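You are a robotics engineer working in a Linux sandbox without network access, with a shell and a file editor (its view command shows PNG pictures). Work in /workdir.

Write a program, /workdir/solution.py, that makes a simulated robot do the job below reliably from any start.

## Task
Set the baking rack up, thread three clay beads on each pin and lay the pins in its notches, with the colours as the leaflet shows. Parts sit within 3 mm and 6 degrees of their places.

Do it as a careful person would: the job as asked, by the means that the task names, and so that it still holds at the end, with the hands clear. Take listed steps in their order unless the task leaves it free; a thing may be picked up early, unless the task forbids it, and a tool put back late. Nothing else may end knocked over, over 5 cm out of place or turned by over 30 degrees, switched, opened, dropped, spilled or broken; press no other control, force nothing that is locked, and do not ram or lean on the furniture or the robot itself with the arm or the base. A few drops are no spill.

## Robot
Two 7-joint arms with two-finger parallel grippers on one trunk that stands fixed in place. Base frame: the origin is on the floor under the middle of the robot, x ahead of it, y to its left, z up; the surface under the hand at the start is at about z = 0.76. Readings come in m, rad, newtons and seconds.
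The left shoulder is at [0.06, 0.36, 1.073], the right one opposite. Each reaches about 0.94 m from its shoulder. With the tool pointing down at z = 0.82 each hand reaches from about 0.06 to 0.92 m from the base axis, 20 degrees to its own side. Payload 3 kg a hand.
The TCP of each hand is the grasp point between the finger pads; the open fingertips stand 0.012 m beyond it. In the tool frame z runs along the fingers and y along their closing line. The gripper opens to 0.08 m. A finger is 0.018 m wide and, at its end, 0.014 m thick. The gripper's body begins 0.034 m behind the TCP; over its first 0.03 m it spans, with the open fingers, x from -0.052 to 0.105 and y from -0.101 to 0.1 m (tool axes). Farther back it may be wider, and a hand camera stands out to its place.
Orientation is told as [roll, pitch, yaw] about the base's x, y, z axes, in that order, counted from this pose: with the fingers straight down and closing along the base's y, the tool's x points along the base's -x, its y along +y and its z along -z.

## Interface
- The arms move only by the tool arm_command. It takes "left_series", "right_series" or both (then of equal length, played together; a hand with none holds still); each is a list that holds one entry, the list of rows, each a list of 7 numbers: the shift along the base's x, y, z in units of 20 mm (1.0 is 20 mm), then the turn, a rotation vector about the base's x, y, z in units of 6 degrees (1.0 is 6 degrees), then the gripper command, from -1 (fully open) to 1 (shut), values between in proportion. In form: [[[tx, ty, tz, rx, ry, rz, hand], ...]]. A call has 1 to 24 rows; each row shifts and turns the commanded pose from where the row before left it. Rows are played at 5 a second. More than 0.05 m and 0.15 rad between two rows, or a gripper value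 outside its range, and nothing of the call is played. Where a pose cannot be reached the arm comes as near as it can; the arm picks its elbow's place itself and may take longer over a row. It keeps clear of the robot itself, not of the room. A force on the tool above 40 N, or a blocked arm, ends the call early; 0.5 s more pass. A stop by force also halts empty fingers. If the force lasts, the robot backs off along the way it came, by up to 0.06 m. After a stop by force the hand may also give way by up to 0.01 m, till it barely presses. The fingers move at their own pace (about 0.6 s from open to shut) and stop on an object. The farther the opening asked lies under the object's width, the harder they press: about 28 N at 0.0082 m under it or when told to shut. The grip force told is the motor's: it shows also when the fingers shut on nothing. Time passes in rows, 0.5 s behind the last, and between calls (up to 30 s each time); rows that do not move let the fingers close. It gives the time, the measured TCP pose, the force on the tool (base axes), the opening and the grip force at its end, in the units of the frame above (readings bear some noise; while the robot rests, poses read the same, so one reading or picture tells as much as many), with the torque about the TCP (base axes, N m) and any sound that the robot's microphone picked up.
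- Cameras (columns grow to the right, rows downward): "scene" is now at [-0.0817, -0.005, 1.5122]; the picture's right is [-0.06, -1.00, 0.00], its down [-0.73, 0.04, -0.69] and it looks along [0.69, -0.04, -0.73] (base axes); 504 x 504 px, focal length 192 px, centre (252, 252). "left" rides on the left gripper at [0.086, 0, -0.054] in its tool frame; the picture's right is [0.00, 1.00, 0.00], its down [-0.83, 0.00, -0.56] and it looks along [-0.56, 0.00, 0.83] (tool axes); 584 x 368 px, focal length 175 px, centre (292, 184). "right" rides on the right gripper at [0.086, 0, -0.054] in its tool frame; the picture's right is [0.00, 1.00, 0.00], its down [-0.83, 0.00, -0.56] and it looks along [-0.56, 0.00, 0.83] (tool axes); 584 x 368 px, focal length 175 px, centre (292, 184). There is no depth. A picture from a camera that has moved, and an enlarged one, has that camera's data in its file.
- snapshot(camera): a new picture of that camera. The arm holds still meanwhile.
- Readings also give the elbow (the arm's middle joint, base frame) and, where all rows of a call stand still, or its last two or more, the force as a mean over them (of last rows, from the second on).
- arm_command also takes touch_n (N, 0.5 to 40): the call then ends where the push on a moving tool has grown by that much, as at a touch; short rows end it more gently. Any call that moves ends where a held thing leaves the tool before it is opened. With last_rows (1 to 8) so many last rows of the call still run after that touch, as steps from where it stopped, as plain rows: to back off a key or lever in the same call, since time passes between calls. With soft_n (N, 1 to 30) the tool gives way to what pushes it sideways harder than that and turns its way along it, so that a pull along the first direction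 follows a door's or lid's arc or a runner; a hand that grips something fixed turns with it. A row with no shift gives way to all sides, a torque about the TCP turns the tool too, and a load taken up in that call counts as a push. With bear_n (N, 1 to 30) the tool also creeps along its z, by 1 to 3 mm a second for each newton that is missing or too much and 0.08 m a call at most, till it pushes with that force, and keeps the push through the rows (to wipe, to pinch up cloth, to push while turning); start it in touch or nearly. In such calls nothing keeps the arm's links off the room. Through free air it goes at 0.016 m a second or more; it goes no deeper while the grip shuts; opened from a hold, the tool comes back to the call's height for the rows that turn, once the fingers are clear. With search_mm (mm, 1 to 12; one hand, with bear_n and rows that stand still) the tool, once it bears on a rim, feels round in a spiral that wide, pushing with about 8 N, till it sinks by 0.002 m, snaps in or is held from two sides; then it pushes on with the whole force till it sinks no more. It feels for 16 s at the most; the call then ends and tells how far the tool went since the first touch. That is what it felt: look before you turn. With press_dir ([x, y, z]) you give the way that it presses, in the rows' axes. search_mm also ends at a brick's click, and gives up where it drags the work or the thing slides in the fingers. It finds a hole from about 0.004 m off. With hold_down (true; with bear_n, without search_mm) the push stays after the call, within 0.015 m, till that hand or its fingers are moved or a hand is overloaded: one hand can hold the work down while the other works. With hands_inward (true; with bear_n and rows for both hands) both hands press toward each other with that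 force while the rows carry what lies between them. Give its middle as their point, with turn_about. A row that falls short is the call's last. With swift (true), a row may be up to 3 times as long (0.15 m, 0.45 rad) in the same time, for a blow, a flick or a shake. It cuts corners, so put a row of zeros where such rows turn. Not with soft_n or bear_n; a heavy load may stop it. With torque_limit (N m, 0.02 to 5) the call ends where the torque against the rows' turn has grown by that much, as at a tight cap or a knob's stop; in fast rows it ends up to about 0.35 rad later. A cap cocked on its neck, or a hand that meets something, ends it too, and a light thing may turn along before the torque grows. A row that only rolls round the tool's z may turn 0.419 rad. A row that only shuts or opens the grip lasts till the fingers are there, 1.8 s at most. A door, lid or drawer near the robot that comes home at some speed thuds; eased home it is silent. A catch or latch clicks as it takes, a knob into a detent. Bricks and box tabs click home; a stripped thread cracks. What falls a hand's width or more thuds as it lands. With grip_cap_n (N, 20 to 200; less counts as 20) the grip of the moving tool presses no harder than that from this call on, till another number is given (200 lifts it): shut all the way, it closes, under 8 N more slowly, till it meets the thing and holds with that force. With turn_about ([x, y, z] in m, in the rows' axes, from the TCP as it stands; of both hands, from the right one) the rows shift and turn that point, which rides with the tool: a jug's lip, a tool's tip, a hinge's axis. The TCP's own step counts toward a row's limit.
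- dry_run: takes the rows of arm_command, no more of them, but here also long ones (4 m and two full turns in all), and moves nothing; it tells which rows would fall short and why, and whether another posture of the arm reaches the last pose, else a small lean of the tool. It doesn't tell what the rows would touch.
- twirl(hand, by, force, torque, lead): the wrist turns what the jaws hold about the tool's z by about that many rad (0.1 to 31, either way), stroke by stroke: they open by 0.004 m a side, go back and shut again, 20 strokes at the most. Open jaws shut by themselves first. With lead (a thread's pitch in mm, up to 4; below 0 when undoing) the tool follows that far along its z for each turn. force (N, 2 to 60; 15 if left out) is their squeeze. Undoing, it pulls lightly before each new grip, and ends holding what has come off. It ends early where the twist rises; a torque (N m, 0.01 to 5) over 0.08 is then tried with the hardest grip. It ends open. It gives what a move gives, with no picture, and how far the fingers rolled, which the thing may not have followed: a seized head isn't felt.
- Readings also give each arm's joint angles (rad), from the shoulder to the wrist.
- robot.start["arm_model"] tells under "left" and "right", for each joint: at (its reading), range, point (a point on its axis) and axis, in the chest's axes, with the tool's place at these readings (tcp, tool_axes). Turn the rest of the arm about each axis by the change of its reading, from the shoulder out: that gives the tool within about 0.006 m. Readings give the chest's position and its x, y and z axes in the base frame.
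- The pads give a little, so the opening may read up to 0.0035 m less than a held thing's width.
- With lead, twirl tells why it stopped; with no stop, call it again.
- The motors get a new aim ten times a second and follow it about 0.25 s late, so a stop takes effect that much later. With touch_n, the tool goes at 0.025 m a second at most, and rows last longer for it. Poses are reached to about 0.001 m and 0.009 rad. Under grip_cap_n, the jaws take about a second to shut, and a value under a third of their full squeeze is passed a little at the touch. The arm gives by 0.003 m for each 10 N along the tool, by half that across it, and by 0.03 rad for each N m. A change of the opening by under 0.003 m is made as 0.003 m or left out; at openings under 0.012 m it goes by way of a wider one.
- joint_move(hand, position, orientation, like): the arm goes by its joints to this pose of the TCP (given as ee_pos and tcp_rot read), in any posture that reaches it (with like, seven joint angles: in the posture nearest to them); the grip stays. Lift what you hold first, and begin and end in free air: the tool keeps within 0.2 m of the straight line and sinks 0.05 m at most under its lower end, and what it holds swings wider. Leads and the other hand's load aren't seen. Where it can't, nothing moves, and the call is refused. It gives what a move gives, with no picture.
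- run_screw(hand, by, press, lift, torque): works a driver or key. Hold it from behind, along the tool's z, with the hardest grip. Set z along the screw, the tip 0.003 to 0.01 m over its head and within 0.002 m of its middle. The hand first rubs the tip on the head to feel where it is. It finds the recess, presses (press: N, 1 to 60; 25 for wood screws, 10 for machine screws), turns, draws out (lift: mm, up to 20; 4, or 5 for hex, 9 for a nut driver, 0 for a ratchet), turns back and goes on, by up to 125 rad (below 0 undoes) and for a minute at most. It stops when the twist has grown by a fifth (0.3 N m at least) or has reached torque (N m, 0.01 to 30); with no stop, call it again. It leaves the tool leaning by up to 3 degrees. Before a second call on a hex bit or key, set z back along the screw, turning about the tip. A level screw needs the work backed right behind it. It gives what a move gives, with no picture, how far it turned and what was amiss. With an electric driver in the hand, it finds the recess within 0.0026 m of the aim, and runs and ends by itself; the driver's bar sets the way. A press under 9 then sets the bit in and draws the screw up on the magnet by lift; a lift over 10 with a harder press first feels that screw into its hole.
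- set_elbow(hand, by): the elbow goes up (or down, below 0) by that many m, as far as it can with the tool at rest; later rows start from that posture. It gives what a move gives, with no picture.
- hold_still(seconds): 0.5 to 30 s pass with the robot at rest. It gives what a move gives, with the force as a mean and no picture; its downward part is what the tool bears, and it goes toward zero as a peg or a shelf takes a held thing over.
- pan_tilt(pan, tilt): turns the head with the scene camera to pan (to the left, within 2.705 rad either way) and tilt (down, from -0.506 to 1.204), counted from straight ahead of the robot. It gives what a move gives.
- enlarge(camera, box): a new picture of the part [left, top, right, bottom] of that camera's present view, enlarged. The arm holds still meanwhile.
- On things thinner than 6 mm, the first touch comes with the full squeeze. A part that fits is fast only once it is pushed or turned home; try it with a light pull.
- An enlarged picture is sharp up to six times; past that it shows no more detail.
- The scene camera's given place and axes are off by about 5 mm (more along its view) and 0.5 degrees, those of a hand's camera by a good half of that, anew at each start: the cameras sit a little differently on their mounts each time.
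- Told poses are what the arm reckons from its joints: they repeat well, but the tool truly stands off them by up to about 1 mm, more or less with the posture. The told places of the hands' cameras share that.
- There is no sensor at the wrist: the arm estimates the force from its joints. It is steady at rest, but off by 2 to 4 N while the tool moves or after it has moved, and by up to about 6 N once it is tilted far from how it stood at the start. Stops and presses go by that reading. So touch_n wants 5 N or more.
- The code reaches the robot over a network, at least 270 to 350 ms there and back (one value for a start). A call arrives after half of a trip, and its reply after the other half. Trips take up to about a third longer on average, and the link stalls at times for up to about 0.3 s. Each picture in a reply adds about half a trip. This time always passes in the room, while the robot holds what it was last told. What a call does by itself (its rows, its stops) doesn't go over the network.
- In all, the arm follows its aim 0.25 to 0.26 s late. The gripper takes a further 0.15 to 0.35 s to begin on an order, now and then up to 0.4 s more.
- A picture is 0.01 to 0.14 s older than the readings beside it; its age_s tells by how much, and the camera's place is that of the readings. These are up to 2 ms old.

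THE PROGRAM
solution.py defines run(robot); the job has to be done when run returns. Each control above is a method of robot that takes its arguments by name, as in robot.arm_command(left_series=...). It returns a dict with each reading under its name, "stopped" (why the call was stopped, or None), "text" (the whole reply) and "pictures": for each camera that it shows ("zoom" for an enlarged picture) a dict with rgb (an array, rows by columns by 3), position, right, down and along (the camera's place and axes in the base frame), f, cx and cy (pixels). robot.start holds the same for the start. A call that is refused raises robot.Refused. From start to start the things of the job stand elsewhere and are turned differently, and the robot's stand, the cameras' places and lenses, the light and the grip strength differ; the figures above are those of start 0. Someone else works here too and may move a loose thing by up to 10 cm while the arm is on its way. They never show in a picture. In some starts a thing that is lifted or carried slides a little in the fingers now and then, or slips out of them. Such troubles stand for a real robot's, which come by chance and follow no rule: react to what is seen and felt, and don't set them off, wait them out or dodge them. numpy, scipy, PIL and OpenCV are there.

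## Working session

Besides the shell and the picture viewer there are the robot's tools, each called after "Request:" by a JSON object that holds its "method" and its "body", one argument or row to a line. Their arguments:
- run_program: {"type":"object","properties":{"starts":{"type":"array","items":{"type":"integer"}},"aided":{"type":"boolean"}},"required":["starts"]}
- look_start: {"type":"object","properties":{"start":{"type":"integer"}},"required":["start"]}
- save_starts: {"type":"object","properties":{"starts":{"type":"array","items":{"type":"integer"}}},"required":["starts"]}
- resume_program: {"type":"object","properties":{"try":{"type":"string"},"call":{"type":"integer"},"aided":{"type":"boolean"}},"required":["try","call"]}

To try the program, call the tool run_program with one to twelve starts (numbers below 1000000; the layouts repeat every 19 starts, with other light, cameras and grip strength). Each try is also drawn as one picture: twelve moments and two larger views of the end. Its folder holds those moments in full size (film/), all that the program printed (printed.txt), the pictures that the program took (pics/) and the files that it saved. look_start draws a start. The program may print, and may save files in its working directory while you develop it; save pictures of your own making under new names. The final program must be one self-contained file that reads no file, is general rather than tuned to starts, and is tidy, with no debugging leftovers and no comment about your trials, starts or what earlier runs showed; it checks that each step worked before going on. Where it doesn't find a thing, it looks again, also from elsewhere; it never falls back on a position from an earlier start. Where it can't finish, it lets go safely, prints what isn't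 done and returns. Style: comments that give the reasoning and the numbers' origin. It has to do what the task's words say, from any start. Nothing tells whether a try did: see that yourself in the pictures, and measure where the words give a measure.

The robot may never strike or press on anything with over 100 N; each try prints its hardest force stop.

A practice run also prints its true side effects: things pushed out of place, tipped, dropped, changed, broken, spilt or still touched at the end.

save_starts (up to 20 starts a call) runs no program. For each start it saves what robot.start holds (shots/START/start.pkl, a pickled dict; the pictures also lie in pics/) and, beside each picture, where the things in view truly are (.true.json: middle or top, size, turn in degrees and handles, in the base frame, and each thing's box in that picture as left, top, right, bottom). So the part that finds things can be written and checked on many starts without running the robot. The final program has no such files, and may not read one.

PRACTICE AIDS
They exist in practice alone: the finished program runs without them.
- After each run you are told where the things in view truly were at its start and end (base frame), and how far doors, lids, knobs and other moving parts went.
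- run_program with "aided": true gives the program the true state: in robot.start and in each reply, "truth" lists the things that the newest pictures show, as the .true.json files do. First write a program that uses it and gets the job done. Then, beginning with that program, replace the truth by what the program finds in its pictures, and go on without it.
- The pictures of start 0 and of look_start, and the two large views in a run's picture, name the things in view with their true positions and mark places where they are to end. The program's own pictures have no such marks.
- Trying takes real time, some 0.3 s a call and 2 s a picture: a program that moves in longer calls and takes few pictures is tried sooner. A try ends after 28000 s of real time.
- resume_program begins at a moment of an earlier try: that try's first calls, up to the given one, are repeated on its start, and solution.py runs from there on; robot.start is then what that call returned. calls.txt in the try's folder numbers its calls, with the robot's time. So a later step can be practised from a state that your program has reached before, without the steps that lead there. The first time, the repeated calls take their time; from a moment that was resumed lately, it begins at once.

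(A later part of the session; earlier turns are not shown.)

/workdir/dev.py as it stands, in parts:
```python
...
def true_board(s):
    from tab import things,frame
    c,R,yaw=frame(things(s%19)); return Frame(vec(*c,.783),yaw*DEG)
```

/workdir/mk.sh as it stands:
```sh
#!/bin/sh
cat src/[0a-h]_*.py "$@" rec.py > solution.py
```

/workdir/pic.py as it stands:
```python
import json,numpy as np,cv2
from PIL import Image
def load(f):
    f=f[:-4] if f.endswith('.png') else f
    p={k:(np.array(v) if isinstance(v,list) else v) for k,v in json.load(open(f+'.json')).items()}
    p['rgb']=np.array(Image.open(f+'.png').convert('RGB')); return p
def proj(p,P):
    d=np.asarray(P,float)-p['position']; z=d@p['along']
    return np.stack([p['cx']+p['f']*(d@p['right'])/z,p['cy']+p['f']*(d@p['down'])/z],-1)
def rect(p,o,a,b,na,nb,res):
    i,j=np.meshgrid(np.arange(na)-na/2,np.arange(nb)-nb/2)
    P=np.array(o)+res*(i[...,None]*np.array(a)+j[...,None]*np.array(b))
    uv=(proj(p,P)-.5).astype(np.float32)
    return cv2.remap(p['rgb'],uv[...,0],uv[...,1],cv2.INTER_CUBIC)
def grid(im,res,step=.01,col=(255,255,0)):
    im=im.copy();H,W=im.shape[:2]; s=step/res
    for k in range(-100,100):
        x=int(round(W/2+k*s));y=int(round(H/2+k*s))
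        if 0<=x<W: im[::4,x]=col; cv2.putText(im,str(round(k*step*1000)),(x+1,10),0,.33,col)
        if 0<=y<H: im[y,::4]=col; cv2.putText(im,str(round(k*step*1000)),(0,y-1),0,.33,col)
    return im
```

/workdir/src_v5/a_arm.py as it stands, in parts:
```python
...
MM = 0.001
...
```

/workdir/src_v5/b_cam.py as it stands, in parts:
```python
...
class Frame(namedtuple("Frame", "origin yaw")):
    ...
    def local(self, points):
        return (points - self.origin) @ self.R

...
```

```bash
cd /workdir; cat src/d_plan.py src/c_kit.py; cat src/0_dbg.py rec.py lg.sh t_b.py
```

```text
# ---------------------------------------------------------------------------
# Clearance and routes
# ---------------------------------------------------------------------------

# The hand as boxes in the tool frame (x, y and z ranges in mm), measured in
# pictures that one hand's camera took of the other hand.
HAND_BOXES = MM * np.array([
    [[-19, 19], [-103, 103], [-160, -34]],    # body, with the cable and grip above it
    [[-32, 32], [-32, 32], [-113, -88]],      # flange
    [[-53, -19], [-22, 22], [-85, -45]],      # box opposite the camera
    [[19, 75], [-8, 8], [-100, -70]],         # camera stalk
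    [[72, 107], [-14, 14], [-86, -50]],       # camera
    [[-45, 45], [-32, 32], [-260, -113]],     # wrist, as a cross of two boxes
    [[-32, 32], [-45, 45], [-260, -113]],
    [[-75, 75], [-75, 75], [-280, -150]],     # wrist joints, wherever they stand
])
FINGER_BOXES = MM * np.array([
    [[-9, 9], [0, 15], [-8, 12]],             # tip, with y counted from the pad
    [[-10.5, 10.5], [4, 26], [-34, -8]],      # shank
])
AMPLE_GAP = 12 * MM     # several times the error of any place that was measured
LEAST_EASE = 0.08       # rad left to each joint's end, since the robot picks its own elbow


def finger_boxes(opening):
    finger = FINGER_BOXES + vec(0, opening / 2, 0)[:, None]
    mirrored = finger.copy()
    mirrored[:, 1] = -finger[:, 1, ::-1]
    return np.concatenate([finger, mirrored])


def finger_drop(tilt):
    """How far the lowest corner of a fingertip stands under the grasp point."""
    return FINGER_BOXES[0, 2, 1] * np.cos(tilt) + FINGER_BOXES[0, 0, 1] * abs(np.sin(tilt))


def box_points(boxes, spacing):
    """A grid of points through each box."""
    return np.concatenate([np.stack(np.meshgrid(*(np.linspace(a, b, 2 + int((b - a) / spacing)) for a, b in box)),
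                                    -1).reshape(-1, 3) for box in boxes])


# Only the parts of the hand below the wrist can come near the floor.
HAND_POINTS = box_points(HAND_BOXES[:5].clip(-90 * MM), 15 * MM)


def balls(points, radius):
    points = np.reshape(points, (-1, 3))
    return np.c_[points, np.full(len(points), radius)]


def sheet(centre, half_a, half_b, spacing):
    """A grid of points over a rectangle given by its middle and half edges."""
    a, b = (np.linspace(-1, 1, 2 + int(2 * np.linalg.norm(h) / spacing)) for h in (half_a, half_b))
    return centre + a[:, None, None] * half_a + b[None, :, None] * half_b


def within(box, local, margin=0.0):
    return (np.abs(local[..., :2] - box[:2]) < box[3:] + margin).all(-1)


class Room:
    """What the hands have to keep clear of: named clouds of balls, and the floor under them."""

    def __init__(self, board):
        self.board = self.base = board
        self.things = {}
        self.mishaps = []   # the arms and poses at which the present step has gone wrong

    def floor(self, points, margin=3 * MM, block=PIN_BLOCK):
        """The height of the desk, the board or the block at points, or a margin beside them."""
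        on_board, on_base = self.board.local(points), self.base.local(points)
        height = DESK
        for box, local in (BOARD, on_board), (block, on_board), (SIDE_HOLDER, on_board), (BASE, on_base):
            height = np.where(within(box, local, margin), box[2], height)
        return self.board.origin[2] + height

    def skim(self, pose, opening):
        """The pose at the height at which the fingers just clear the floor."""
        fingers = pose.p + box_points(finger_boxes(opening), 5 * MM) @ pose.R.T
        # The block is the highest step, where a leaning finger needs the widest berth; at its ends there is room for that.
        floor = self.floor(fingers, block=PIN_BLOCK + vec(0, 0, 0, 0, 6 * MM))
        return pose.moved(((floor - fingers[:, 2]).max() + 1.5 * MM) * UP)

    def gap(self, poses, opening, without=(), load=None):
        """Least gap between the hand (with its load, as boxes) and the things at any pose."""
        things = np.concatenate([b for name, b in self.things.items() if name not in without])
        fingers, load = finger_boxes(opening), np.zeros((0, 3, 2)) if load is None else load
        boxes = np.concatenate([HAND_BOXES, fingers, load])
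        middles, halves = boxes.mean(2), np.diff(boxes)[..., 0] / 2
        body = np.concatenate([HAND_POINTS] + [box_points([box], 1) for box in load])
        tips = box_points(fingers, 5 * MM)
        least = 20 * MM

        def over_floor(points):
            low = points[points[:, 2] < self.board.origin[2] + PIN_BLOCK[2] + least]
            return (low[:, 2] - self.floor(low)).min(initial=least)

        for pose in poses:
            R = pose.R
            # The fingertips are meant to come close to the floor; they only must not touch it.
            if over_floor(pose.p + tips @ R.T) < 0.8 * MM:
                return -1.0
            least = over_floor(pose.p + body @ R.T).clip(max=least)
            local = (things[:, :3] - pose.p) @ R
            near = (np.abs(local[:, :2]).max(1) < 0.15) & (local[:, 2] < 0.17)
            if near.any():
                outside = np.abs(local[near, None] - middles) - halves
                distance = np.linalg.norm(np.maximum(outside, 0), axis=2) + np.minimum(outside.max(2), 0)
                least = min(least, (distance - things[near, 3:]).min())
            if least < 0:
                break
        return float(least)

    def is_alone(self, pose, opening, name):
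        """Whether the closing fingers would catch nothing but the named thing."""
        local = (np.concatenate([b[:, :3] for other, b in self.things.items() if other != name]) - pose.p) @ pose.R
        return not (np.abs(local + 10 * MM * UP) < vec(14 * MM, opening / 2, 27 * MM)).all(1).any()

    def rate(self, arm, pose, opening, without=(), load=None, least=1.5 * MM):
        """How good it is to come straight down to a pose: up to 2, or None if it cannot be done."""
        if self.gap([pose], opening, without, load) < least:
            return None
        top = pose.at_height(max(pose.p[2], self.board.origin[2] + PIN_LENGTH + 30 * MM))
        ease = arm.kinematics.ease(pose)
        if ease < LEAST_EASE:
            return None
        gap = self.gap([pose] + between(pose, top, 12 * MM, 1), opening, without, load)
        ease = min(ease, arm.kinematics.ease(top))
        if gap < least or ease < LEAST_EASE:
            return None
        rating = min(gap / AMPLE_GAP, 1) + min(ease / 0.4, 1)
        # What has gone wrong is not tried the same way again while there is another way.
        for failed, where in self.mishaps:
            if failed is arm:
                alike = np.linalg.norm((where.p - pose.p)[:2]) < 40 * MM and abs(where.yaw - pose.yaw) < 25 * DEG
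                rating *= 0.6 if alike else 0.93
        return rating

    def can_swing(self, start, end):
        """Whether there is room for a move by the joints, which strays 0.2 m aside and 0.05 m down."""
        things = np.concatenate(list(self.things.values()))
        way = np.linspace(start, end, 20)
        # The hand reaches another 0.1 m aside and, when it leans, some way below the tool.
        near = (np.linalg.norm((things[:, None, :3] - way)[..., :2], axis=2) < 0.3).any(1)
        return things[near, 2].max(initial=self.board.origin[2]) < min(start[2], end[2]) - 0.1

    def route(self, arm, goal, load=None):
        """Waypoints up, across and down to a goal, as low and direct as is safe."""
        start, kinematics = arm.pose, arm.kinematics
        opening = max(arm.opening, arm.width)
        # A tilted tool cannot swing round at full stretch, nor close to the
        # shoulder: the detour turns it at a comfortable distance.
        bearings = [kinematics.bearing(pose.p) for pose in (start, goal)]
        middle = kinematics.shoulder + 0.5 * level(np.mean(bearings))
        detour = [Pose(middle, pose.yaw + np.mean(bearings) - bearing, pose.tilt)
                  for pose, bearing in zip((start, goal), bearings)]
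        for rise in (0, 0.155, 0.2, 0.26, 0.34):
            for vias in ([], detour) if rise else ([],):
                z = self.board.origin[2] + rise
                way = [pose.at_height(max(pose.p[2], z)) for pose in [start, goal]]
                way[1:1] = [via.at_height(max(z, (start.p[2] + goal.p[2]) / 2)) for via in vias]
                poses = way[:1] + [p for a, b in zip(way, way[1:]) for p in between(a, b, 25 * MM, 0.2)]
                if (self.gap(poses, opening, load=load) >= AMPLE_GAP
                        and all(kinematics.ease(pose) > 0.03 for pose in poses[2::2])
                        and arm.can_follow(way + [goal])):
                    return way + [goal]
        raise NoRoute(f"the {arm.name} hand has no clear route")


# ---------------------------------------------------------------------------
# The kit
# ---------------------------------------------------------------------------

# Sizes as measured on the kit and on the leaflet's view from above.  Places are
# in the board's frame, whose origin is the middle of the base's top face as the
# kit is laid out.  The base itself is loose and has a frame of its own.
TOLERANCE = 3 * MM
DESK_HEIGHT = 0.76
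DESK, MAT = -23 * MM, -14 * MM
# Boxes: middle u and v, top w, half sizes in u and v.
BOARD = vec(0, -40, -14, 300, 150) * MM
BASE = vec(0, 0, 0, 60, 72) * MM
PIN_BLOCK = vec(-140, -25, 8, 18, 80) * MM
SIDE_HOLDER = vec(-235, -25, 0, 40, 70) * MM
BOARD_RIM = 4.4 * MM                # bare wood round the mat

# The slot by the pins is filled first, so that the roomy one stays free for righting a side that has fallen.
SLOTS = -38.5 * MM, 38.5 * MM
SLOT_HALF = vec(3.25, 60.9) * MM
SLOT_DEPTH = 10 * MM
SIDE_HALF = vec(2.5, 60, 24) * MM
# A side's middle as it stands in the holder, and in the base.
SIDE_HOMES = vec([-255, -25, 14], [-215, -25, 14]) * MM
SIDE_SEATS = np.array([(u, 0, SIDE_HALF[2] - SLOT_DEPTH) for u in SLOTS])
NOTCHES = vec(40, 0, -40) * MM      # far, middle, near: the leaflet's order
NOTCH_OUTLINE = vec([7.6, 24], [3.1, 16.5], [3.1, 10], [-3.1, 10], [-3.1, 16.5], [-7.6, 24]) * MM
# A side's outline (v, w), anticlockwise; the part from the fourth corner on stands out of a slot.
SIDE_OUTLINE = np.concatenate([vec([-60, -10], [-60, -24], [60, -24], [60, -10], [60, 24]) * MM,
                               *(NOTCH_OUTLINE + (v, 0) for v in NOTCHES), vec([-60, 24], [-60, -10]) * MM])
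NOTCH_HEIGHT = 26.5 * MM            # of the axis of a pin that lies in a notch

PIN_LENGTH, PIN_RADIUS = 125 * MM, 2.5 * MM
PIN_FEET = vec([-140, 40, -10], [-140, -25, -10], [-140, -90, -10]) * MM
COLLAR_TOP = 29.5 * MM              # counted from the pin's foot
PIN_LEAN = 3 * DEG                  # what the play in its hole allows

BEAD_RADIUS, BEAD_LENGTH = 11 * MM, 20 * MM
BEAD_SAG = 0.7 * MM                 # the hole is 1.4 mm wider than the pin
BEAD_PLACES = vec(-21, 0, 21) * MM  # along u, as the leaflet draws them
# Outlines of the round parts as (height, radius); a pin's tip is at height 0.
BEAD_PROFILE = np.array([(s, 11.1 - 3.6 * abs(s / 10) ** 2.5) for s in np.linspace(-10, 10, 41)]) * MM
TIP_PROFILE = vec([0, 1.3], [-1.6, 2.5]) * MM
COLLAR_PROFILE = vec([0, 7.5], [-2.3, 7.5]) * MM
BAND_HALF = 1.1 * MM                # half the width of the stripe round a bead's waist

# The leaflet is a card folded like a tent.  Its frame has its origin in the
# middle of the view from above, which is drawn at a scale of 0.726.
LEAFLET_SLOPE = vec(0, np.cos(60 * DEG), np.sin(60 * DEG))
LEAFLET_SCALE = 0.726
LEAFLET_HOME = vec(112, 183, 35.5) * MM     # give or take 7 cm to the sides
LEAFLET_MIDDLE = vec(-127 * MM, 0, 0) + 87 * MM * LEAFLET_SLOPE
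LEAFLET_HALF = vec(210, 153) * MM
import numpy as _np
_np.set_printoptions(suppress=True, linewidth=250)
_log = []
def dbg(*a):
    _log.append(' '.join(str(x) for x in a))
    if __name__ in ('dev', '__main__') and not _quiet: print(_log[-1])
_quiet = False
def force(arm): return _np.array(arm.readings[arm.name + "_wrist_force"])

import pickle as _pk, traceback as _tb
_job=run
class _Rec:
    def __init__(s,r):
        s._r=r; s.start=r.start; s.Refused=r.Refused; s.log=[]; s._add('start',{},r.start)
    def _add(s,name,kw,rep):
        o={k:v for k,v in rep.items() if k!='pictures'}
        o['pictures']={c:{k:v for k,v in p.items() if k!='rgb'} for c,p in rep.get('pictures',{}).items()}
        s.log.append((name,kw,o))
    def __getattr__(s,n):
        def f(**kw):
            rep=getattr(s._r,n)(**kw); s._add(n,kw,rep)
            if rep.get('stopped') and 'as was asked' not in rep['stopped']: dbg('STOP call',len(s.log)-1,rep['stopped'][:90])
            return rep
        return f
def run(robot):
    r=_Rec(robot)
    try: _job(r)
    except Exception: dbg(_tb.format_exc()); print(_tb.format_exc()[-300:])
    finally: open('dbg.txt','w').write('\n'.join(_log)+'\n'); _pk.dump(r.log,open('log.pkl','wb')); _pk.dump(_fits,open('fits.pkl','wb'))
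_fits=[]; _vi={}
def _key(v): return (v.position.tobytes(),v.f,v.centre.tobytes())
_look=Eye.look
def _look2(s,*a,**k):
    v=_look(s,*a,**k); _vi[_key(v)]=(len(s.arm.robot.log)-1,s.grey); return v
Eye.look=_look2
def _enc(a):
    if isinstance(a,View): return ('V',_vi.get(_key(a)),tuple(a[1:]))
    if isinstance(a,(Plate,Skewer,Frame,Search)): return (type(a).__name__,tuple(a))
    if isinstance(a,list): return [_enc(x) for x in a]
    return a
def _wrap(f):
    def g(*a,**k):
        r=f(*a,**k); _fits.append((f.__name__,[_enc(x) for x in a],{n:_enc(x) for n,x in k.items()},_enc(r))); return r
    return g
fit_bead,fit_skewer,fit_side,fit_base,fit_board,fit_standing_pin=map(_wrap,(fit_bead,fit_skewer,fit_side,fit_base,fit_board,fit_standing_pin))
#!/bin/sh
# lg.sh RUN N starts...
r=$1; n=$2; shift 2
for s in "$@"; do echo "== $s"; grep -v -E "bead fit|pin fit|side fit|base fit|untwist|  in hand|thread tilt|  dry|shape|board fit|leaflet|  base |  miss|skewer fit" runs/${r}_start$s/dbg.txt | cut -c1-190 | head -$n; done
from dev import *
run=sys.argv[1]; st=int(run.split('start')[1]); B=true_board(st); a,b=map(float,sys.argv[2:4])
log=pickle.load(open(run+'/log.pkl','rb')); t=0
for i,(n,kw,r) in enumerate(log):
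    t=r.get('time_s',t)
    if a<t<b:
        h='left' if 'left_series' in kw or kw.get('hand')=='left' or kw.get('camera')=='left' else 'right'
        if n=='dry_run':
            rows=np.array(kw[h+'_series'][0]); print(i,'  dry',len(rows),(rows.sum(0)[:3]@B.R*20).round(),r['text'][:150].replace('\n',' '))
        elif n!='enlarge':
            p,R=tool(r,h); rows=np.array(kw.get(h+'_series',[[[0]*7]])[0])
            extra=[l for l in r['text'].split('\n') if ':' not in l[:32] or 'stopped' in l or 'short' in l]
            print(i,t,h[0],(B.local(p)/MM).round(),(rows.sum(0)[:3]@B.R*20).round(),(B.R.T@R[:,2]).round(2),np.round(r[h+'_joint angles'],1),' '.join(extra)[:200])
```

```bash
cd /workdir; ./mk.sh; cat runs/037_start206/calls.txt | sed -n 455,560p | awk '{printf "%s %s %s; ", $1,$2,$4}'; echo; tail -150 runs/037_start209/calls.txt | awk '{printf "%s %s %s; ", $1,$2,$4}'
```

```text
455 852.2 dry_run; 456 852.7 dry_run; 457 854.5 arm_command; 458 855.6 arm_command; 459 856.1 dry_run; 460 856.6 dry_run; 461 857.1 dry_run; 462 857.5 dry_run; 463 857.9 dry_run; 464 863.0 joint_move; 465 863.5 dry_run; 466 869.2 arm_command; 467 870.5 arm_command; 468 870.9 enlarge; 469 871.5 enlarge; 470 873.0 dry_run; 471 879.4 arm_command; 472 881.4 arm_command; 473 882.6 joint_move; 474 883.0 dry_run; 475 888.7 arm_command; 476 891.3 arm_command; 477 891.7 enlarge; 478 892.5 enlarge; 479 893.8 dry_run; 480 895.6 arm_command; 481 896.0 enlarge; 482 896.9 dry_run; 483 901.3 arm_command; 484 901.8 enlarge; 485 902.6 dry_run; 486 905.6 arm_command; 487 906.0 enlarge; 488 907.2 dry_run; 489 912.8 arm_command; 490 914.8 arm_command; 491 917.7 joint_move; 492 918.2 dry_run; 493 923.9 arm_command; 494 925.5 arm_command; 495 925.9 enlarge; 496 927.0 dry_run; 497 932.9 arm_command; 498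 934.4 arm_command; 499 935.5 joint_move; 500 936.0 dry_run; 501 942.8 arm_command; 502 945.6 arm_command; 503 946.0 enlarge; 504 947.4 dry_run; 505 953.2 arm_command; 506 955.1 arm_command; 507 956.3 joint_move; 508 956.8 dry_run; 509 962.6 arm_command; 510 963.9 arm_command; 511 964.3 enlarge; 512 965.0 enlarge; 513 966.4 dry_run; 514 972.1 arm_command; 515 973.5 arm_command; 516 974.8 joint_move; 517 975.4 dry_run; 518 981.1 arm_command; 519 983.7 arm_command; 520 984.1 enlarge; 521 984.7 enlarge; 522 986.1 dry_run; 523 988.1 arm_command; 524 988.6 enlarge; 525 989.5 dry_run; 526 994.6 arm_command; 527 995.0 enlarge; 528 995.8 dry_run; 529 1001.8 arm_command; 530 1003.7 arm_command; 531 1006.2 joint_move; 532 1006.7 dry_run; 533 1012.5 arm_command; 534 1014.1 arm_command; 535 1014.5 enlarge; 536 1015.5 dry_run; 537 1021.4 arm_command; 538 1022.9 arm_command; 539 1024.1 joint_move; 540 1024.5 dry_run; 541 1030.9 arm_command; 542 1033.5 arm_command; 543 1034.0 enlarge; 544 1035.2 dry_run; 545 1041.0 arm_command; 546 1042.9 arm_command; 547 1044.0 joint_move; 548 1044.4 dry_run; 549 1050.9 arm_command; 550 1053.5 arm_command; 551 1054.0 enlarge; 552 1055.4 dry_run; 553 1061.2 arm_command; 554 1063.2 arm_command; 555 1064.4 joint_move; 556 1064.9 dry_run; 557 1070.6 arm_command; 558 1071.9 arm_command; 559 1072.3 enlarge; 560 1072.8 enlarge; 
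421 793.4 arm_command; 422 793.8 enlarge; 423 795.0 dry_run; 424 797.3 arm_command; 425 797.8 enlarge; 426 799.7 arm_command; 427 803.0 arm_command; 428 804.4 arm_command; 429 805.7 arm_command; 430 806.9 arm_command; 431 808.6 arm_command; 432 811.0 arm_command; 433 811.5 dry_run; 434 813.2 arm_command; 435 816.6 arm_command; 436 818.1 arm_command; 437 819.8 arm_command; 438 820.1 dry_run; 439 822.1 arm_command; 440 822.4 enlarge; 441 823.6 dry_run; 442 825.7 arm_command; 443 826.0 enlarge; 444 828.0 arm_command; 445 829.3 arm_command; 446 830.7 arm_command; 447 834.0 arm_command; 448 835.4 arm_command; 449 836.7 arm_command; 450 838.0 arm_command; 451 839.7 arm_command; 452 842.0 arm_command; 453 842.6 dry_run; 454 844.4 arm_command; 455 848.0 arm_command; 456 849.4 arm_command; 457 851.1 arm_command; 458 851.6 dry_run; 459 853.6 arm_command; 460 854.0 enlarge; 461 855.1 dry_run; 462 857.2 arm_command; 463 857.6 enlarge; 464 859.6 arm_command; 465 860.9 arm_command; 466 862.2 arm_command; 467 865.6 arm_command; 468 866.9 arm_command; 469 868.2 arm_command; 470 869.5 arm_command; 471 871.2 arm_command; 472 873.6 arm_command; 473 874.2 dry_run; 474 875.9 arm_command; 475 879.2 arm_command; 476 880.9 arm_command; 477 882.7 arm_command; 478 883.1 dry_run; 479 885.0 arm_command; 480 885.4 enlarge; 481 886.6 dry_run; 482 888.7 arm_command; 483 889.1 enlarge; 484 891.1 arm_command; 485 892.4 arm_command; 486 895.6 arm_command; 487 896.9 arm_command; 488 898.2 arm_command; 489 899.6 arm_command; 490 901.2 arm_command; 491 903.5 arm_command; 492 904.1 dry_run; 493 905.8 arm_command; 494 909.4 arm_command; 495 910.9 arm_command; 496 912.7 arm_command; 497 913.1 dry_run; 498 915.0 arm_command; 499 915.4 enlarge; 500 916.6 dry_run; 501 918.9 arm_command; 502 919.3 enlarge; 503 921.2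 arm_command; 504 922.5 arm_command; 505 925.8 arm_command; 506 927.2 arm_command; 507 928.8 arm_command; 508 931.2 arm_command; 509 931.8 dry_run; 510 933.5 arm_command; 511 937.0 arm_command; 512 938.9 arm_command; 513 940.6 arm_command; 514 941.0 dry_run; 515 942.9 arm_command; 516 943.3 enlarge; 517 944.5 dry_run; 518 946.8 arm_command; 519 947.2 enlarge; 520 949.2 arm_command; 521 952.7 arm_command; 522 953.9 arm_command; 523 955.3 arm_command; 524 956.8 arm_command; 525 959.1 arm_command; 526 959.6 dry_run; 527 961.3 arm_command; 528 964.6 arm_command; 529 966.6 arm_command; 530 968.2 arm_command; 531 968.7 dry_run; 532 970.5 arm_command; 533 971.0 enlarge; 534 972.1 dry_run; 535 974.4 arm_command; 536 974.8 enlarge; 537 976.8 arm_command; 538 980.2 arm_command; 539 981.6 arm_command; 540 982.9 arm_command; 541 984.2 arm_command; 542 985.9 arm_command; 543 988.2 arm_command; 544 988.8 dry_run; 545 990.5 arm_command; 546 994.2 arm_command; 547 996.0 arm_command; 548 997.7 arm_command; 549 998.1 dry_run; 550 1000.0 arm_command; 551 1000.4 enlarge; 552 1001.5 dry_run; 553 1004.0 arm_command; 554 1004.3 enlarge; 555 1006.3 arm_command; 556 1009.6 arm_command; 557 1010.9 arm_command; 558 1012.2 arm_command; 559 1013.5 arm_command; 560 1015.3 arm_command; 561 1017.6 arm_command; 562 1018.1 dry_run; 563 1019.8 arm_command; 564 1023.1 arm_command; 565 1024.8 arm_command; 566 1026.5 arm_command; 567 1026.9 dry_run; 568 1032.6 arm_command; 569 1035.1 arm_command; 570 1036.6 joint_move; 
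```

Request:
{"method": "run_program", "body": {
  "starts": [206,209],
  "aided": true
}}

```text
start 206: the program ran to its end; ended at 1201 s after 633 calls; force stops 0; side effects: none; picture: runs/038_start206/film.png
truly, at the start (base frame, m): notched rack side middle [0.884, 0.198, 0.797], turned -135.0 degrees; notched rack side middle [0.856, 0.17, 0.797], turned -135.0 degrees; bead pin middle [0.757, 0.163, 0.835], turned -135.0 degrees; clay bead middle [0.659, 0.185, 0.779], turned 115.0 degrees; clay bead middle [0.587, -0.011, 0.779], turned 37.0 degrees; clay bead middle [0.542, -0.037, 0.779], turned 60.0 degrees; bead pin middle [0.803, 0.117, 0.835], turned -135.0 degrees; clay bead middle [0.631, 0.052, 0.779], turned 36.0 degrees; clay bead middle [0.419, -0.141, 0.77], turned 58.0 degrees; clay bead middle [0.586, 0.097, 0.779], turned 122.0 degrees; bead pin middle [0.849, 0.071, 0.835], turned -135.0 degrees; clay bead middle [0.514, -0.135, 0.779], turned -5.0 degrees; clay bead middle [0.541, -0.32, 0.77], turned 120.0 degrees; clay bead middle [0.613, 0.152, 0.779], turned -22.0 degrees; bead board middle [0.693, 0.028, 0.775], turned -135.0 degrees; baking rack base middle [0.721, 0.0, 0.776], turned -135.0 degrees
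truly, at the end (base frame, m): notched rack side middle [0.748, 0.029, 0.797], turned -135.0 degrees; notched rack side middle [0.693, -0.026, 0.797], turned -135.0 degrees; bead pin middle [0.692, 0.03, 0.809], turned 135.0 degrees; clay bead middle [0.763, -0.012, 0.809], turned 135.0 degrees; clay bead middle [0.748, -0.027, 0.809], turned -45.0 degrees; clay bead middle [0.734, -0.042, 0.809], turned -45.0 degrees; bead pin middle [0.72, 0.0, 0.809], turned 135.0 degrees; clay bead middle [0.734, 0.015, 0.809], turned -45.0 degrees; clay bead middle [0.72, 0.001, 0.809], turned -44.0 degrees; clay bead middle [0.706, -0.014, 0.809], turned 135.0 degrees; bead pin middle [0.748, -0.028, 0.809], turned 135.0 degrees; clay bead middle [0.706, 0.044, 0.809], turned -45.0 degrees; clay bead middle [0.692, 0.03, 0.809], turned 135.0 degrees; clay bead middle [0.678, 0.016, 0.809], turned 135.0 degrees
Trying again: bead 1 of the middle pin is no longer as it was.
The rack is set up and all three pins lie in it.

start 209: the program ran to its end; ended at 1100 s after 596 calls; force stops 0; side effects: none; picture: runs/038_start209/film.png
truly, at the start (base frame, m): notched rack side middle [0.813, 0.198, 0.797], turned -135.0 degrees; notched rack side middle [0.785, 0.17, 0.797], turned -135.0 degrees; bead pin middle [0.686, 0.163, 0.835], turned -135.0 degrees; clay bead middle [0.407, -0.013, 0.779], turned -52.0 degrees; clay bead middle [0.459, 0.106, 0.77], turned -134.0 degrees; clay bead middle [0.573, 0.172, 0.779], turned -41.0 degrees; bead pin middle [0.732, 0.117, 0.835], turned -135.0 degrees; clay bead middle [0.513, -0.226, 0.779], turned 22.0 degrees; clay bead middle [0.39, -0.24, 0.77], turned -61.0 degrees; clay bead middle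 [0.43, -0.072, 0.779], turned -17.0 degrees; bead pin middle [0.778, 0.071, 0.835], turned -135.0 degrees; clay bead middle [0.51, 0.148, 0.77], turned -9.0 degrees; clay bead middle [0.598, -0.094, 0.779], turned 1.0 degrees; clay bead middle [0.527, -0.169, 0.779], turned 157.0 degrees; baking rack base middle [0.651, 0.0, 0.776], turned -135.0 degrees; bead rack leaflet middle [0.814, -0.198, 0.893], turned -134.0 degrees
truly, at the end (base frame, m): notched rack side middle [0.678, 0.028, 0.797], turned -135.0 degrees; notched rack side middle [0.623, -0.027, 0.797], turned -135.0 degrees; bead pin middle [0.622, 0.029, 0.809], turned 135.0 degrees; clay bead middle [0.693, -0.013, 0.809], turned -45.0 degrees; clay bead middle [0.679, -0.027, 0.809], turned -45.0 degrees; clay bead middle [0.665, -0.042, 0.809], turned 136.0 degrees; bead pin middle [0.65, 0.0, 0.809], turned 135.0 degrees; clay bead middle [0.665, 0.014, 0.809], turned -45.0 degrees; clay bead middle [0.65, 0.0, 0.809], turned 135.0 degrees; clay bead middle [0.636, -0.014, 0.809], turned 135.0 degrees; bead pin middle [0.678, -0.028, 0.809], turned 135.0 degrees; clay bead middle [0.636, 0.044, 0.809], turned -45.0 degrees; clay bead middle [0.622, 0.029, 0.809], turned -45.0 degrees; clay bead middle [0.608, 0.015, 0.809], turned 135.0 degrees; kitchen scale tare button middle [0.445, -0.805, 0.929], slid to -0.0 (shut 0.0, open 0.002)
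truly, parts that move: kitchen scale tare button slides from 0 (shut) to 2 (open) mm: -0 at the start, -0 to -0 on the way, -0 at the end
The rack is set up and all three pins lie in it.
```

```bash
cd /workdir; ls runs/037_start209/pics | grep png | tail -48 | tr '\n' ' '; cat runs/037_start209/pics/$(ls runs/037_start209/pics | grep json | tail -1); echo; cat dev.py | head -60; cat mont.py; sed -n 340,425p runs/037_start209/calls.txt | awk '{printf "%s %s %s; ", $1,$2,substr($4,1,3)}'
```

```text
237_zoom.png 252_zoom.png 261_zoom.png 264_zoom.png 275_zoom.png 278_zoom.png 279_zoom.png 290_zoom.png 293_zoom.png 296_zoom.png 309_zoom.png 312_zoom.png 313_zoom.png 331_zoom.png 334_zoom.png 337_zoom.png 347_zoom.png 351_zoom.png 352_zoom.png 363_zoom.png 366_zoom.png 370_zoom.png 384_zoom.png 387_zoom.png 401_zoom.png 404_zoom.png 420_zoom.png 423_zoom.png 438_zoom.png 441_zoom.png 456_zoom.png 459_zoom.png 473_zoom.png 476_zoom.png 492_zoom.png 495_zoom.png 512_zoom.png 515_zoom.png 533_zoom.png 536_zoom.png 553_zoom.png 556_zoom.png 570_zoom.png 573_zoom.png 588_zoom.png 591_zoom.png 606_zoom.png 609_zoom.png {"position": [0.6269, 0.0192, 0.883], "right": [0.708, -0.7062, -0.0012], "down": [-0.5802, -0.5827, 0.569], "along": [-0.4025, -0.4022, -0.8223], "f": 1000.6, "cx": 314.9, "cy": 115.3, "age_s": 0.039}
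import json,glob,pickle,time,sys,os
from PIL import Image
for f in sorted(glob.glob('/workdir/src/[0a-y]_*.py')): exec(compile(open(f).read(),f,'exec'))
from mont import mont
from pic import load
np.set_printoptions(suppress=True,linewidth=170)
def V(f): return View.of(load(f))
def draw(view,edges,met=None,k=1):
    im=cv2.resize(np.clip(view.rgb,0,255).astype(np.uint8),None,fx=k,fy=k,interpolation=cv2.INTER_CUBIC)
    for i,e in enumerate(edges):
        px=e.pixels if hasattr(e,'pixels') else e
        for j,p in enumerate(px):
            c=(0,255,0) if met is None or met[i][j] else (255,0,255)
            x,y=np.floor(p*k).astype(int)
            if 0<=x<im.shape[1] and 0<=y<im.shape[0]: im[y:y+1+(k>1),x:x+1+(k>1)]=c
    return im
def replay(run):
    """list of (call index, name, kw, reply with pictures loaded) for the calls with pictures"""
    f=glob.glob(run+'/**/log.pkl',recursive=True)[0]; log=pickle.load(open(f,'rb'))
    files=sorted(glob.glob(run+'/pics/*.json')); files=[x for x in files if not x.endswith('true.json') and '/000_' not in x]
    files.sort(key=lambda x:int(os.path.basename(x).split('_')[0]))
    k=0; out=[]; rd={}
    for i,(n,kw,r) in enumerate(log):
        rd.update(r); r=dict(rd); 
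        if i==0:
            for c,p in r['pictures'].items(): p['file']=run+'/pics/000_'+c+'.png'
        else:
            for c,p in r['pictures'].items():
                p['file']=files[k][:-5]+'.png'; k+=1
        out.append((i,n,kw,r))
    assert k==len(files),(k,len(files))
    return out
def rgb(p): return np.array(Image.open(p['file']).convert('RGB'))
def tool(r,h): return np.array(r[h+'_ee_pos']),Rotation.from_euler('xyz',r[h+'_tcp_rot']).as_matrix()@TOOL_DOWN
def views(run):
    """(call no, eye name, View placed as the program does, truth) of all enlarges; the first two calibrate"""
    L=replay(run); st=L[0][3]; out=[]
    class A: pass
    eyes={}
    for i,n,kw,r in L:
        if n!='enlarge' or kw['camera']=='scene': continue
        h=kw['camera']; pic=dict(r['pictures']['zoom']); pic['rgb']=rgb(pic)
        if h not in eyes or not eyes[h].ok:
            a=A(); a.name=h; a.robot=A(); a.robot.start={'pictures':{h:dict(st['pictures'][h],rgb=np.zeros((368,584,3)))}}
            eyes[h]=e=Eye(a); a.p,a.R=tool(r,h); a.width=r[h+'_gripper_width']
            a.robot.enlarge=lambda **k:{'pictures':{'zoom':pic}}; e.ok=e.calibrate()
        e=eyes[h]; e.arm.p,e.arm.R=tool(r,h)
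        v=e.placed(View.of(pic)); out.append(namedtuple('Shot','i hand view truth p R width file told')(i,h,v,r.get('truth',[]),e.arm.p,e.arm.R,r[h+'_gripper_width'],pic['file'],pic['position']))
    return out
def true_board(s):
    from tab import things,frame
    c,R,yaw=frame(things(s%19)); return Frame(vec(*c,.783),yaw*DEG)
import sys,numpy as np
from PIL import Image,ImageDraw
def mont(files,cols=2,out='v/a.png',rot=False,scale=1):
    ims=[Image.open(f).convert('RGB') if isinstance(f,str) else Image.fromarray(np.clip(np.nan_to_num(f),0,255).astype(np.uint8)).convert('RGB') for f in files]
    if rot: ims=[i.rotate(180) for i in ims]
    if scale!=1: ims=[i.resize((int(i.width*scale),int(i.height*scale)),Image.LANCZOS) for i in ims]
    w=max(i.width for i in ims);h=max(i.height for i in ims)
    rows=-(-len(ims)//cols)
    g=Image.new('RGB',(w*cols,h*rows))
    d=ImageDraw.Draw(g)
    for k,i in enumerate(ims):
        g.paste(i,((k%cols)*w,(k//cols)*h))
        if isinstance(files[k],str): d.text(((k%cols)*w+3,(k//cols)*h+3),files[k].split('/')[-1][:-4],fill=(255,255,0))
    g.save(out)
if __name__=='__main__':
    a=sys.argv[1:]
    o={}
    while '=' in a[0]:
        k,v=a.pop(0).split('='); o[k]=v if k=='out' else eval(v)
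    mont(a,**o)
340 659.9 enl; 341 661.8 arm; 342 665.1 arm; 343 666.4 arm; 344 668.0 arm; 345 670.3 arm; 346 670.8 dry; 347 672.5 arm; 348 676.0 arm; 349 677.8 arm; 350 679.5 arm; 351 680.0 dry; 352 681.9 arm; 353 682.4 enl; 354 683.5 dry; 355 685.6 arm; 356 686.0 enl; 357 687.9 arm; 358 689.2 arm; 359 692.5 arm; 360 693.9 arm; 361 695.2 arm; 362 696.9 arm; 363 699.2 arm; 364 699.8 dry; 365 701.5 arm; 366 705.1 arm; 367 706.5 arm; 368 708.2 arm; 369 708.6 dry; 370 710.5 arm; 371 710.9 enl; 372 712.0 dry; 373 714.3 arm; 374 714.7 enl; 375 716.7 arm; 376 720.0 arm; 377 721.3 arm; 378 722.6 arm; 379 724.1 arm; 380 726.4 arm; 381 727.0 dry; 382 728.8 arm; 383 732.4 arm; 384 734.2 arm; 385 735.9 arm; 386 736.3 dry; 387 738.2 arm; 388 738.6 enl; 389 739.7 dry; 390 741.8 arm; 391 742.2 enl; 392 744.1 arm; 393 747.4 arm; 394 748.7 arm; 395 750.0 arm; 396 751.3 arm; 397 753.0 arm; 398 755.5 arm; 399 756.0 dry; 400 757.8 arm; 401 761.5 arm; 402 763.3 arm; 403 765.0 arm; 404 765.3 dry; 405 767.2 arm; 406 767.6 enl; 407 768.8 dry; 408 770.8 arm; 409 771.2 enl; 410 773.1 arm; 411 776.4 arm; 412 777.7 arm; 413 779.4 arm; 414 781.6 arm; 415 782.2 dry; 416 783.9 arm; 417 787.6 arm; 418 789.4 arm; 419 791.1 arm; 420 791.5 dry; 421 793.4 arm; 422 793.8 enl; 423 795.0 dry; 424 797.3 arm; 425 797.8 enl; 
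```

```bash
cd /workdir; cat src/b_cam.py src/e_eye.py
```

```text
# ---------------------------------------------------------------------------
# Pictures and edge fitting
# ---------------------------------------------------------------------------

class Frame(namedtuple("Frame", "origin yaw")):
    """A level frame on the desk: u to the right, v away from the front, w up."""

    @property
    def R(self):
        return turn(UP * self.yaw)

    def at(self, *local):
        """Base-frame place of local coordinates, given as an array or as u, v, w."""
        return self.origin + np.asarray(local[0] if len(local) == 1 else local, float) @ self.R.T

    def local(self, points):
        return (points - self.origin) @ self.R

    def nudged(self, x):
        return Frame(self.origin + x[:3], self.yaw + x[3])


# Points of a model's edges as a picture shows them: their pixels, the pixel
# direction across the edge, the pixels to a metre there, and whether the
# channel rises (1) or falls (-1) across the edge, or does either (0).
Edges = namedtuple("Edges", "channel pixels across scale sign")


class View(namedtuple("View", "rgb position axes f centre")):
    """A picture with its pinhole camera; the axes are right, down and along."""

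    @classmethod
    def of(cls, picture):
        axes = np.array([picture[k] for k in ("right", "down", "along")], float)
        return cls(np.asarray(picture["rgb"], np.float32), np.array(picture["position"], float),
                   axes, float(picture["f"]), vec(picture["cx"], picture["cy"]))

    def corrected(self, error):
        """The view with its camera shifted and turned in its own axes."""
        return self._replace(position=self.position + error[:3] @ self.axes,
                             axes=turn(error[3:]) @ self.axes)

    @property
    def size(self):
        return vec(self.rgb.shape[1], self.rgb.shape[0])

    @property
    def brightness(self):
        """Relative to the whole picture, so that contrasts do not depend on the light."""
        return blur(self.rgb.mean(2) / np.float32(self.rgb.mean() + 10), 0.8)

    def relative(self, image):
        """A channel against its surroundings, so that edges count alike in light and in shade."""
        return blur(image, 0.9) / (blur(image, 10) + np.float32(0.2 * self.rgb.mean() + 1))

    @property
    def colours(self):
        return self.relative(self.rgb)

    def depth(self, points):
        return np.maximum((points - self.position) @ self.axes[2], 1 * MM)

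    def project(self, points):
        flat = (points - self.position) @ self.axes[:2].T
        return self.centre + self.f * flat / self.depth(points)[..., None]

    def ray(self, pixel):
        return unit(np.r_[(pixel - self.centre) / self.f, 1] @ self.axes)

    def on_plane(self, pixel, point, normal=UP):
        ray = self.ray(pixel)
        return self.position + ray * ((point - self.position) @ normal) / (ray @ normal)

    def shows(self, points, margin=2):
        pixels = self.project(points)
        return ((pixels > margin) & (pixels < self.size - margin)).all(-1)

    def edges(self, channel, points, outward, sign=0, along=None):
        """Edges at points; outward leads across them, along (if given) follows them."""
        pixels = self.project(points)
        across = self.project(points + 0.1 * MM * outward) - pixels
        if along is not None:
            normal = (self.project(points + 0.1 * MM * along) - pixels)[:, ::-1] * vec(1, -1)
            across = normal * np.where((normal * across).sum(1) < 0, -1, 1)[:, None]
        return Edges(channel, pixels, unit(across + 1e-12), self.f / self.depth(points),
                     np.broadcast_to(sign, len(points)))


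def sample(image, pixels):
    """Interpolated values at pixels; NaN outside the picture."""
    flat = (pixels.reshape(-1, pixels.shape[-2], 2) - 0.5).astype(np.float32)
    values = cv2.remap(image, flat[..., 0], flat[..., 1], cv2.INTER_LINEAR,
                       borderMode=cv2.BORDER_CONSTANT, borderValue=(np.nan,) * 4)
    return values.reshape(pixels.shape[:-1] + image.shape[2:])


def blur(image, sigma):
    return cv2.GaussianBlur(image, (0, 0), sigma)


def outline(corners, spacing, trim=0.1):
    """Points, outward normals and directions along a level anticlockwise polygon."""
    parts = []
    for a, b in zip(corners, np.roll(corners, -1, 0)):
        shares = np.linspace(trim, 1 - trim, max(3, int(np.linalg.norm(b - a) / spacing)))
        along = np.tile(unit(b - a), (len(shares), 1))
        parts.append(np.stack([a + shares[:, None] * (b - a), np.cross(along, UP), along]))
    return np.concatenate(parts, 1)


def rectangle(u, v, w, half_u, half_v):
    return vec(u, v, w) + vec([-1, -1, 0], [1, -1, 0], [1, 1, 0], [-1, 1, 0]) * vec(half_u, half_v, 0)


def seek(edges, reach, step):
    """Pixel offset and contrast of the best edge within reach (m) across each point."""
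    span = np.maximum(reach * edges.scale, 2.0)
    shares = np.linspace(-1, 1, 25)
    line = edges.pixels[:, None] + (span[:, None] * shares)[..., None] * edges.across[:, None]
    gap = np.maximum(span / 12, 1.2)[:, None, None] * edges.across[:, None]
    beside = 1.5 * edges.across[:, None, ::-1] * vec(1, -1)
    rise = sum(sample(edges.channel, line + gap + k * beside) - sample(edges.channel, line - gap + k * beside)
               for k in (-1, 0, 1)) / 3
    if rise.ndim == 3:
        rise = np.linalg.norm(rise, axis=2)
    rise = np.nan_to_num(np.where(edges.sign[:, None] == 0, np.abs(rise), edges.sign[:, None] * rise))
    peak = (rise[:, 1:-1] >= rise[:, :-2]) & (rise[:, 1:-1] >= rise[:, 2:])
    best = (np.where(peak, rise[:, 1:-1], 0) * np.exp(-shares[1:-1] ** 2)).argmax(1)
    rows = np.arange(len(best))
    before, top, after = (rise[rows, best + k] for k in range(3))
    fine = np.clip((before - after) / np.minimum(2 * (before - 2 * top + after), -1e-9), -0.5, 0.5)
    return (best + fine - 11) / 12 * span, np.clip(top / step, 0, 1) * peak[rows, best]


def fit_edges(model, spread, reaches, step=0.12, start=None):
    """Fit parameters so that the model's edges lie on those in the pictures.

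    model maps parameters to a list of Edges; spread is how far each parameter
    is expected to lie from 0.  Edges are sought within each reach in turn, and
    count fully from a contrast of step on.  Returns the parameters and, for
    each Edges, which of its points were met by an edge.
    """
    spread = np.asarray(spread, float)
    x = np.zeros(len(spread)) if start is None else np.array(start, float)

    def pixels(at):
        return np.concatenate([e.pixels for e in model(at)])

    for reach in reaches:
        edges = model(x)
        offset, contrast = np.concatenate([seek(e, reach, step) for e in edges], 1)
        here, across, scale = (np.concatenate([getattr(e, k) for e in edges])
                               for k in ("pixels", "across", "scale"))
        J = np.stack([((pixels(x + 1e-3 * d) - here) * across).sum(1) * 1e3 for d in np.diag(spread)], 1)
        noise = np.maximum(reach * scale / 4, 0.5)
        change = np.zeros(len(x))
        for _ in range(6):
            miss = (offset - J @ change) / noise
            weight = (contrast / noise / (1 + miss ** 2)) ** 2
            change = np.linalg.solve(J.T @ (J * weight[:, None]) + np.eye(len(x)),
                                     J.T @ (weight * offset) - x / spread)
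        x = x + change * spread
    met = (np.abs(miss) < 2) & (contrast > 0.4)
    return x, np.split(met, np.cumsum([len(e.pixels) for e in edges])[:-1])


def best_fit(model, spread, reaches, starts, step=0.3):
    """Fit from each start and keep the result that meets most edges.

    Returns the parameters and the share of the points met in each Edges.
    """
    fits = [fit_edges(model, spread, reaches, step, start) for start in starts]
    x, met = max(fits, key=lambda fit: np.concatenate(fit[1]).sum())
    return x, np.array([m.mean() for m in met])


def flatten(view, corner, column, row, shape):
    """The picture as it falls on a plane, sampled in steps of column and row from a corner."""
    j, i = np.mgrid[:shape[0], :shape[1]]
    return sample(view.rgb, view.project(corner + i[..., None] * column + j[..., None] * row))


def strokes(lines):
    """Points every 2 mm along level lines, given by their ends, and the lines' headings there."""
    parts = [(np.linspace(a, b, 2 + int(np.linalg.norm(b - a) / (2 * MM)), endpoint=False)[1:], heading(b - a)) for a, b in lines]
    return np.concatenate([np.c_[points, np.full(len(points), angle)] for points, angle in parts])


def match_shapes(view, middle, half, heights, shapes):
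    """Yields frames in a square, at any of the heights, in which one of the shapes fits the edges; the best first.

    Bare metal mirrors whatever is near, so only the directions of edges count,
    and not their contrast.  Directions are doubled to make both senses alike.
    """
    cell, rim = 2 * MM, 34
    n, found = int(half / cell) + rim, []
    for z in heights:
        corner = vec(*middle[:2], z) - vec(n, n, 0) * cell
        image = flatten(view, corner, vec(cell / 2, 0, 0), vec(0, cell / 2, 0), (4 * n + 1, 4 * n + 1))
        gy, gx = np.nan_to_num(np.gradient(blur(image, 0.6), axis=(0, 1)))
        field = blur(np.stack([gy * gy - gx * gx, -2 * gx * gy, gx * gx + gy * gy], 2).sum(3), 1.2)[::2, ::2]
        field = field[..., :2] / (field[..., 2:] + 2 * np.median(field[field[..., 2] > 0, 2]))
        for shape, yaw in itertools.product(shapes, np.arange(0, 360, 4) * DEG):
            i, j = np.int32(np.round(shape[:, :2] @ turn(UP * yaw)[:2, :2].T / cell) + rim).T
            kernel = np.zeros((2 * rim + 1, 2 * rim + 1, 2), np.float32)
            np.add.at(kernel, (j, i), np.c_[np.cos(2 * (shape[:, 2] + yaw)), np.sin(2 * (shape[:, 2] + yaw))] / len(shape))
            match = sum(cv2.filter2D(field[..., k], -1, kernel[..., k]) for k in range(2))[rim:-rim, rim:-rim]
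            j, i = np.unravel_index(match.argmax(), match.shape)
            found.append((match[j, i], Frame(corner + vec(i + rim, j + rim, 0) * cell, yaw)))
    told = []
    for _, frame in sorted(found, key=lambda pair: -pair[0]):
        sight = unit(frame.origin - view.position)
        if all(np.linalg.norm(sight - other) > 2 * DEG or abs(wrap(frame.yaw - yaw)) > 20 * DEG for other, yaw in told):
            told.append((sight, frame.yaw))
            yield frame


# ---------------------------------------------------------------------------
# Hand cameras
# ---------------------------------------------------------------------------

CAMERA_MOUNT = vec(86, 0, -54) * MM
CAMERA_AXES = unit(vec([0, 1, 0], [-0.83, 0, -0.56], [-0.56, 0, 0.83]))
# The middle of the part of the view that the fingers leave free, in tool axes.
CLEAR_SIGHT = turn(vec(0, -18 * DEG, 0)) @ UP
# Edges of a black finger pad as the camera sees them: start, end and outward
# direction, with y counted from the pad's face.  Measured with cameras that
# were calibrated from ten views of the rack's base.
PAD_EDGES = np.array([
    [[10.9, 8.15, -7], [10.9, 8.15, 8], [0, 1, 0]],
    [[10.9, 6.8, -7], [-5.5, 6.8, -7], [0, 1, 0]],
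    [[10.9, 8.15, 8], [10.9, 2, 8], [0, 0, 1]],
    [[-5.5, 6.8, -7], [-5.5, 2, -7], [-1, 0, 0]],
]) * MM


class Eye:
    """A hand's camera, placed by the hand's own readings."""

    def __init__(self, arm):
        self.arm = arm
        self.full = View.of(arm.robot.start["pictures"][arm.name])
        self.error, self.grey = np.zeros(6), np.ones(3, np.float32)

    def placed(self, view):
        R = self.arm.R
        return View(view.rgb / self.grey, self.arm.p + R @ CAMERA_MOUNT, CAMERA_AXES @ R.T,
                    view.f, view.centre).corrected(self.error)

    def look(self, points, radius=0.0):
        """An enlarged picture of the points and what lies within radius of them."""
        wide = self.placed(self.full)
        points = np.reshape(points, (-1, 3))
        reach = (1.3 * radius * wide.f / wide.depth(points))[:, None]
        pixels = np.clip(wide.project(points), 0, wide.size)
        low, high = (pixels - reach).min(0), (pixels + reach).max(0)
        # Enlarging more than six times shows nothing more.
        half = wide.size / 2 * np.clip(((high - low) / wide.size).max(), 1 / 6, 0.99)
        middle = np.clip((low + high) / 2, half, wide.size - half)
        box = np.r_[middle - half, middle + half].astype(int).tolist()
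        reply = self.arm.robot.enlarge(camera=self.arm.name, box=box)
        return self.placed(View.of(reply["pictures"]["zoom"]))

    def calibrate(self):
        """Find how the camera really sits from its open fingers.  Returns whether that worked.

        The mount is off by some millimetres.  The fingers are what has to meet
        the parts, so they make the best reference.  They also serve as a grey
        card, which makes the colours of the two cameras comparable.
        """
        self.error, self.grey = np.zeros(6), np.ones(3, np.float32)
        edges = PAD_EDGES.copy()
        edges[:, :2, 1] += self.arm.width / 2
        a, b, outward = np.concatenate([edges, edges * vec(1, -1, 1)]).transpose(1, 0, 2) @ self.arm.R.T
        shares = np.linspace(0.12, 0.88, 12)[:, None, None]
        points = (self.arm.p + a + shares * (b - a)).reshape(-1, 3)
        outward, along = (np.tile(unit(d), (len(shares), 1)) for d in (outward, b - a))
        view = self.look(points, 10 * MM)
        channel = np.log(view.brightness + 0.05)
        error, (met,) = fit_edges(lambda x: [view.corrected(x).edges(channel, points, outward, 1, along)],
                                  [3 * MM] * 3 + [0.3 * DEG] * 3, vec(8, 6, 4, 2, 1, 0.5, 0.5) * MM, step=0.3)
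        if met.mean() < 0.8:
            return False
        plastic = [(10.9 * MM, sign * (self.arm.width / 2 + 10.5 * MM), z * MM) for sign in (-1, 1) for z in range(-4, 6)]
        grey = np.nanmedian(sample(view.rgb, view.corrected(error).project(self.arm.p + plastic @ self.arm.R.T)), 0)
        self.error, self.grey = error, grey / grey.mean()
        return True
```

```bash
cd /workdir; P=runs/037_start209/pics; python3 mont.py cols=3 scale=0.7 $(for n in 334 337 347 351 352 363 366 370 384 387 401 404 588 606 609; do echo $P/${n}_zoom.png; done); python3 - <<'E'
from dev import *
B=true_board(209)
for n in (296,309,312,313,331,334,337,347,351,352,363,366,370,384,387,401,404,420,423):
    j=json.load(open(f'runs/037_start209/pics/{n}_zoom.json')); print(n,(B.local(np.array(j['position']))/MM).round(),(np.array(j['along'])@B.R).round(2))
E
```

```text
296 [393. -28. 135.] [ 0.01 -0.   -1.  ]
309 [-50. -48. 185.] [-0.85  0.23 -0.48]
312 [ -92. -105.  185.] [-0.44  0.76 -0.48]
313 [ -92. -105.  185.] [-0.44  0.76 -0.48]
331 [-255.  -59.  171.] [ 0.85  0.23 -0.48]
334 [ 125. -107.  142.] [ 0.72  0.   -0.69]
337 [ 120. -108.  102.] [ 0.56  0.   -0.83]
347 [-231.  -26.  187.] [ 0.88  0.   -0.48]
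351 [-203.  -91.  187.] [ 0.62  0.62 -0.48]
352 [-203.  -91.  187.] [ 0.62  0.62 -0.48]
363 [-224. -110.  192.] [ 0.62  0.62 -0.48]
366 [ -79. -248.  142.] [ 0.62  0.37 -0.69]
370 [  -5. -291.   92.] [ 0.    0.57 -0.82]
384 [  4. -30. 144.] [ 0.72  0.   -0.69]
387 [  3. -30. 101.] [ 0.56  0.   -0.83]
401 [  5. -31. 144.] [ 0.72  0.01 -0.69]
404 [  4. -31. 101.] [ 0.56  0.   -0.83]
420 [  5. -31. 143.] [ 0.72  0.01 -0.69]
423 [  4. -31. 100.] [ 0.56  0.   -0.83]
```

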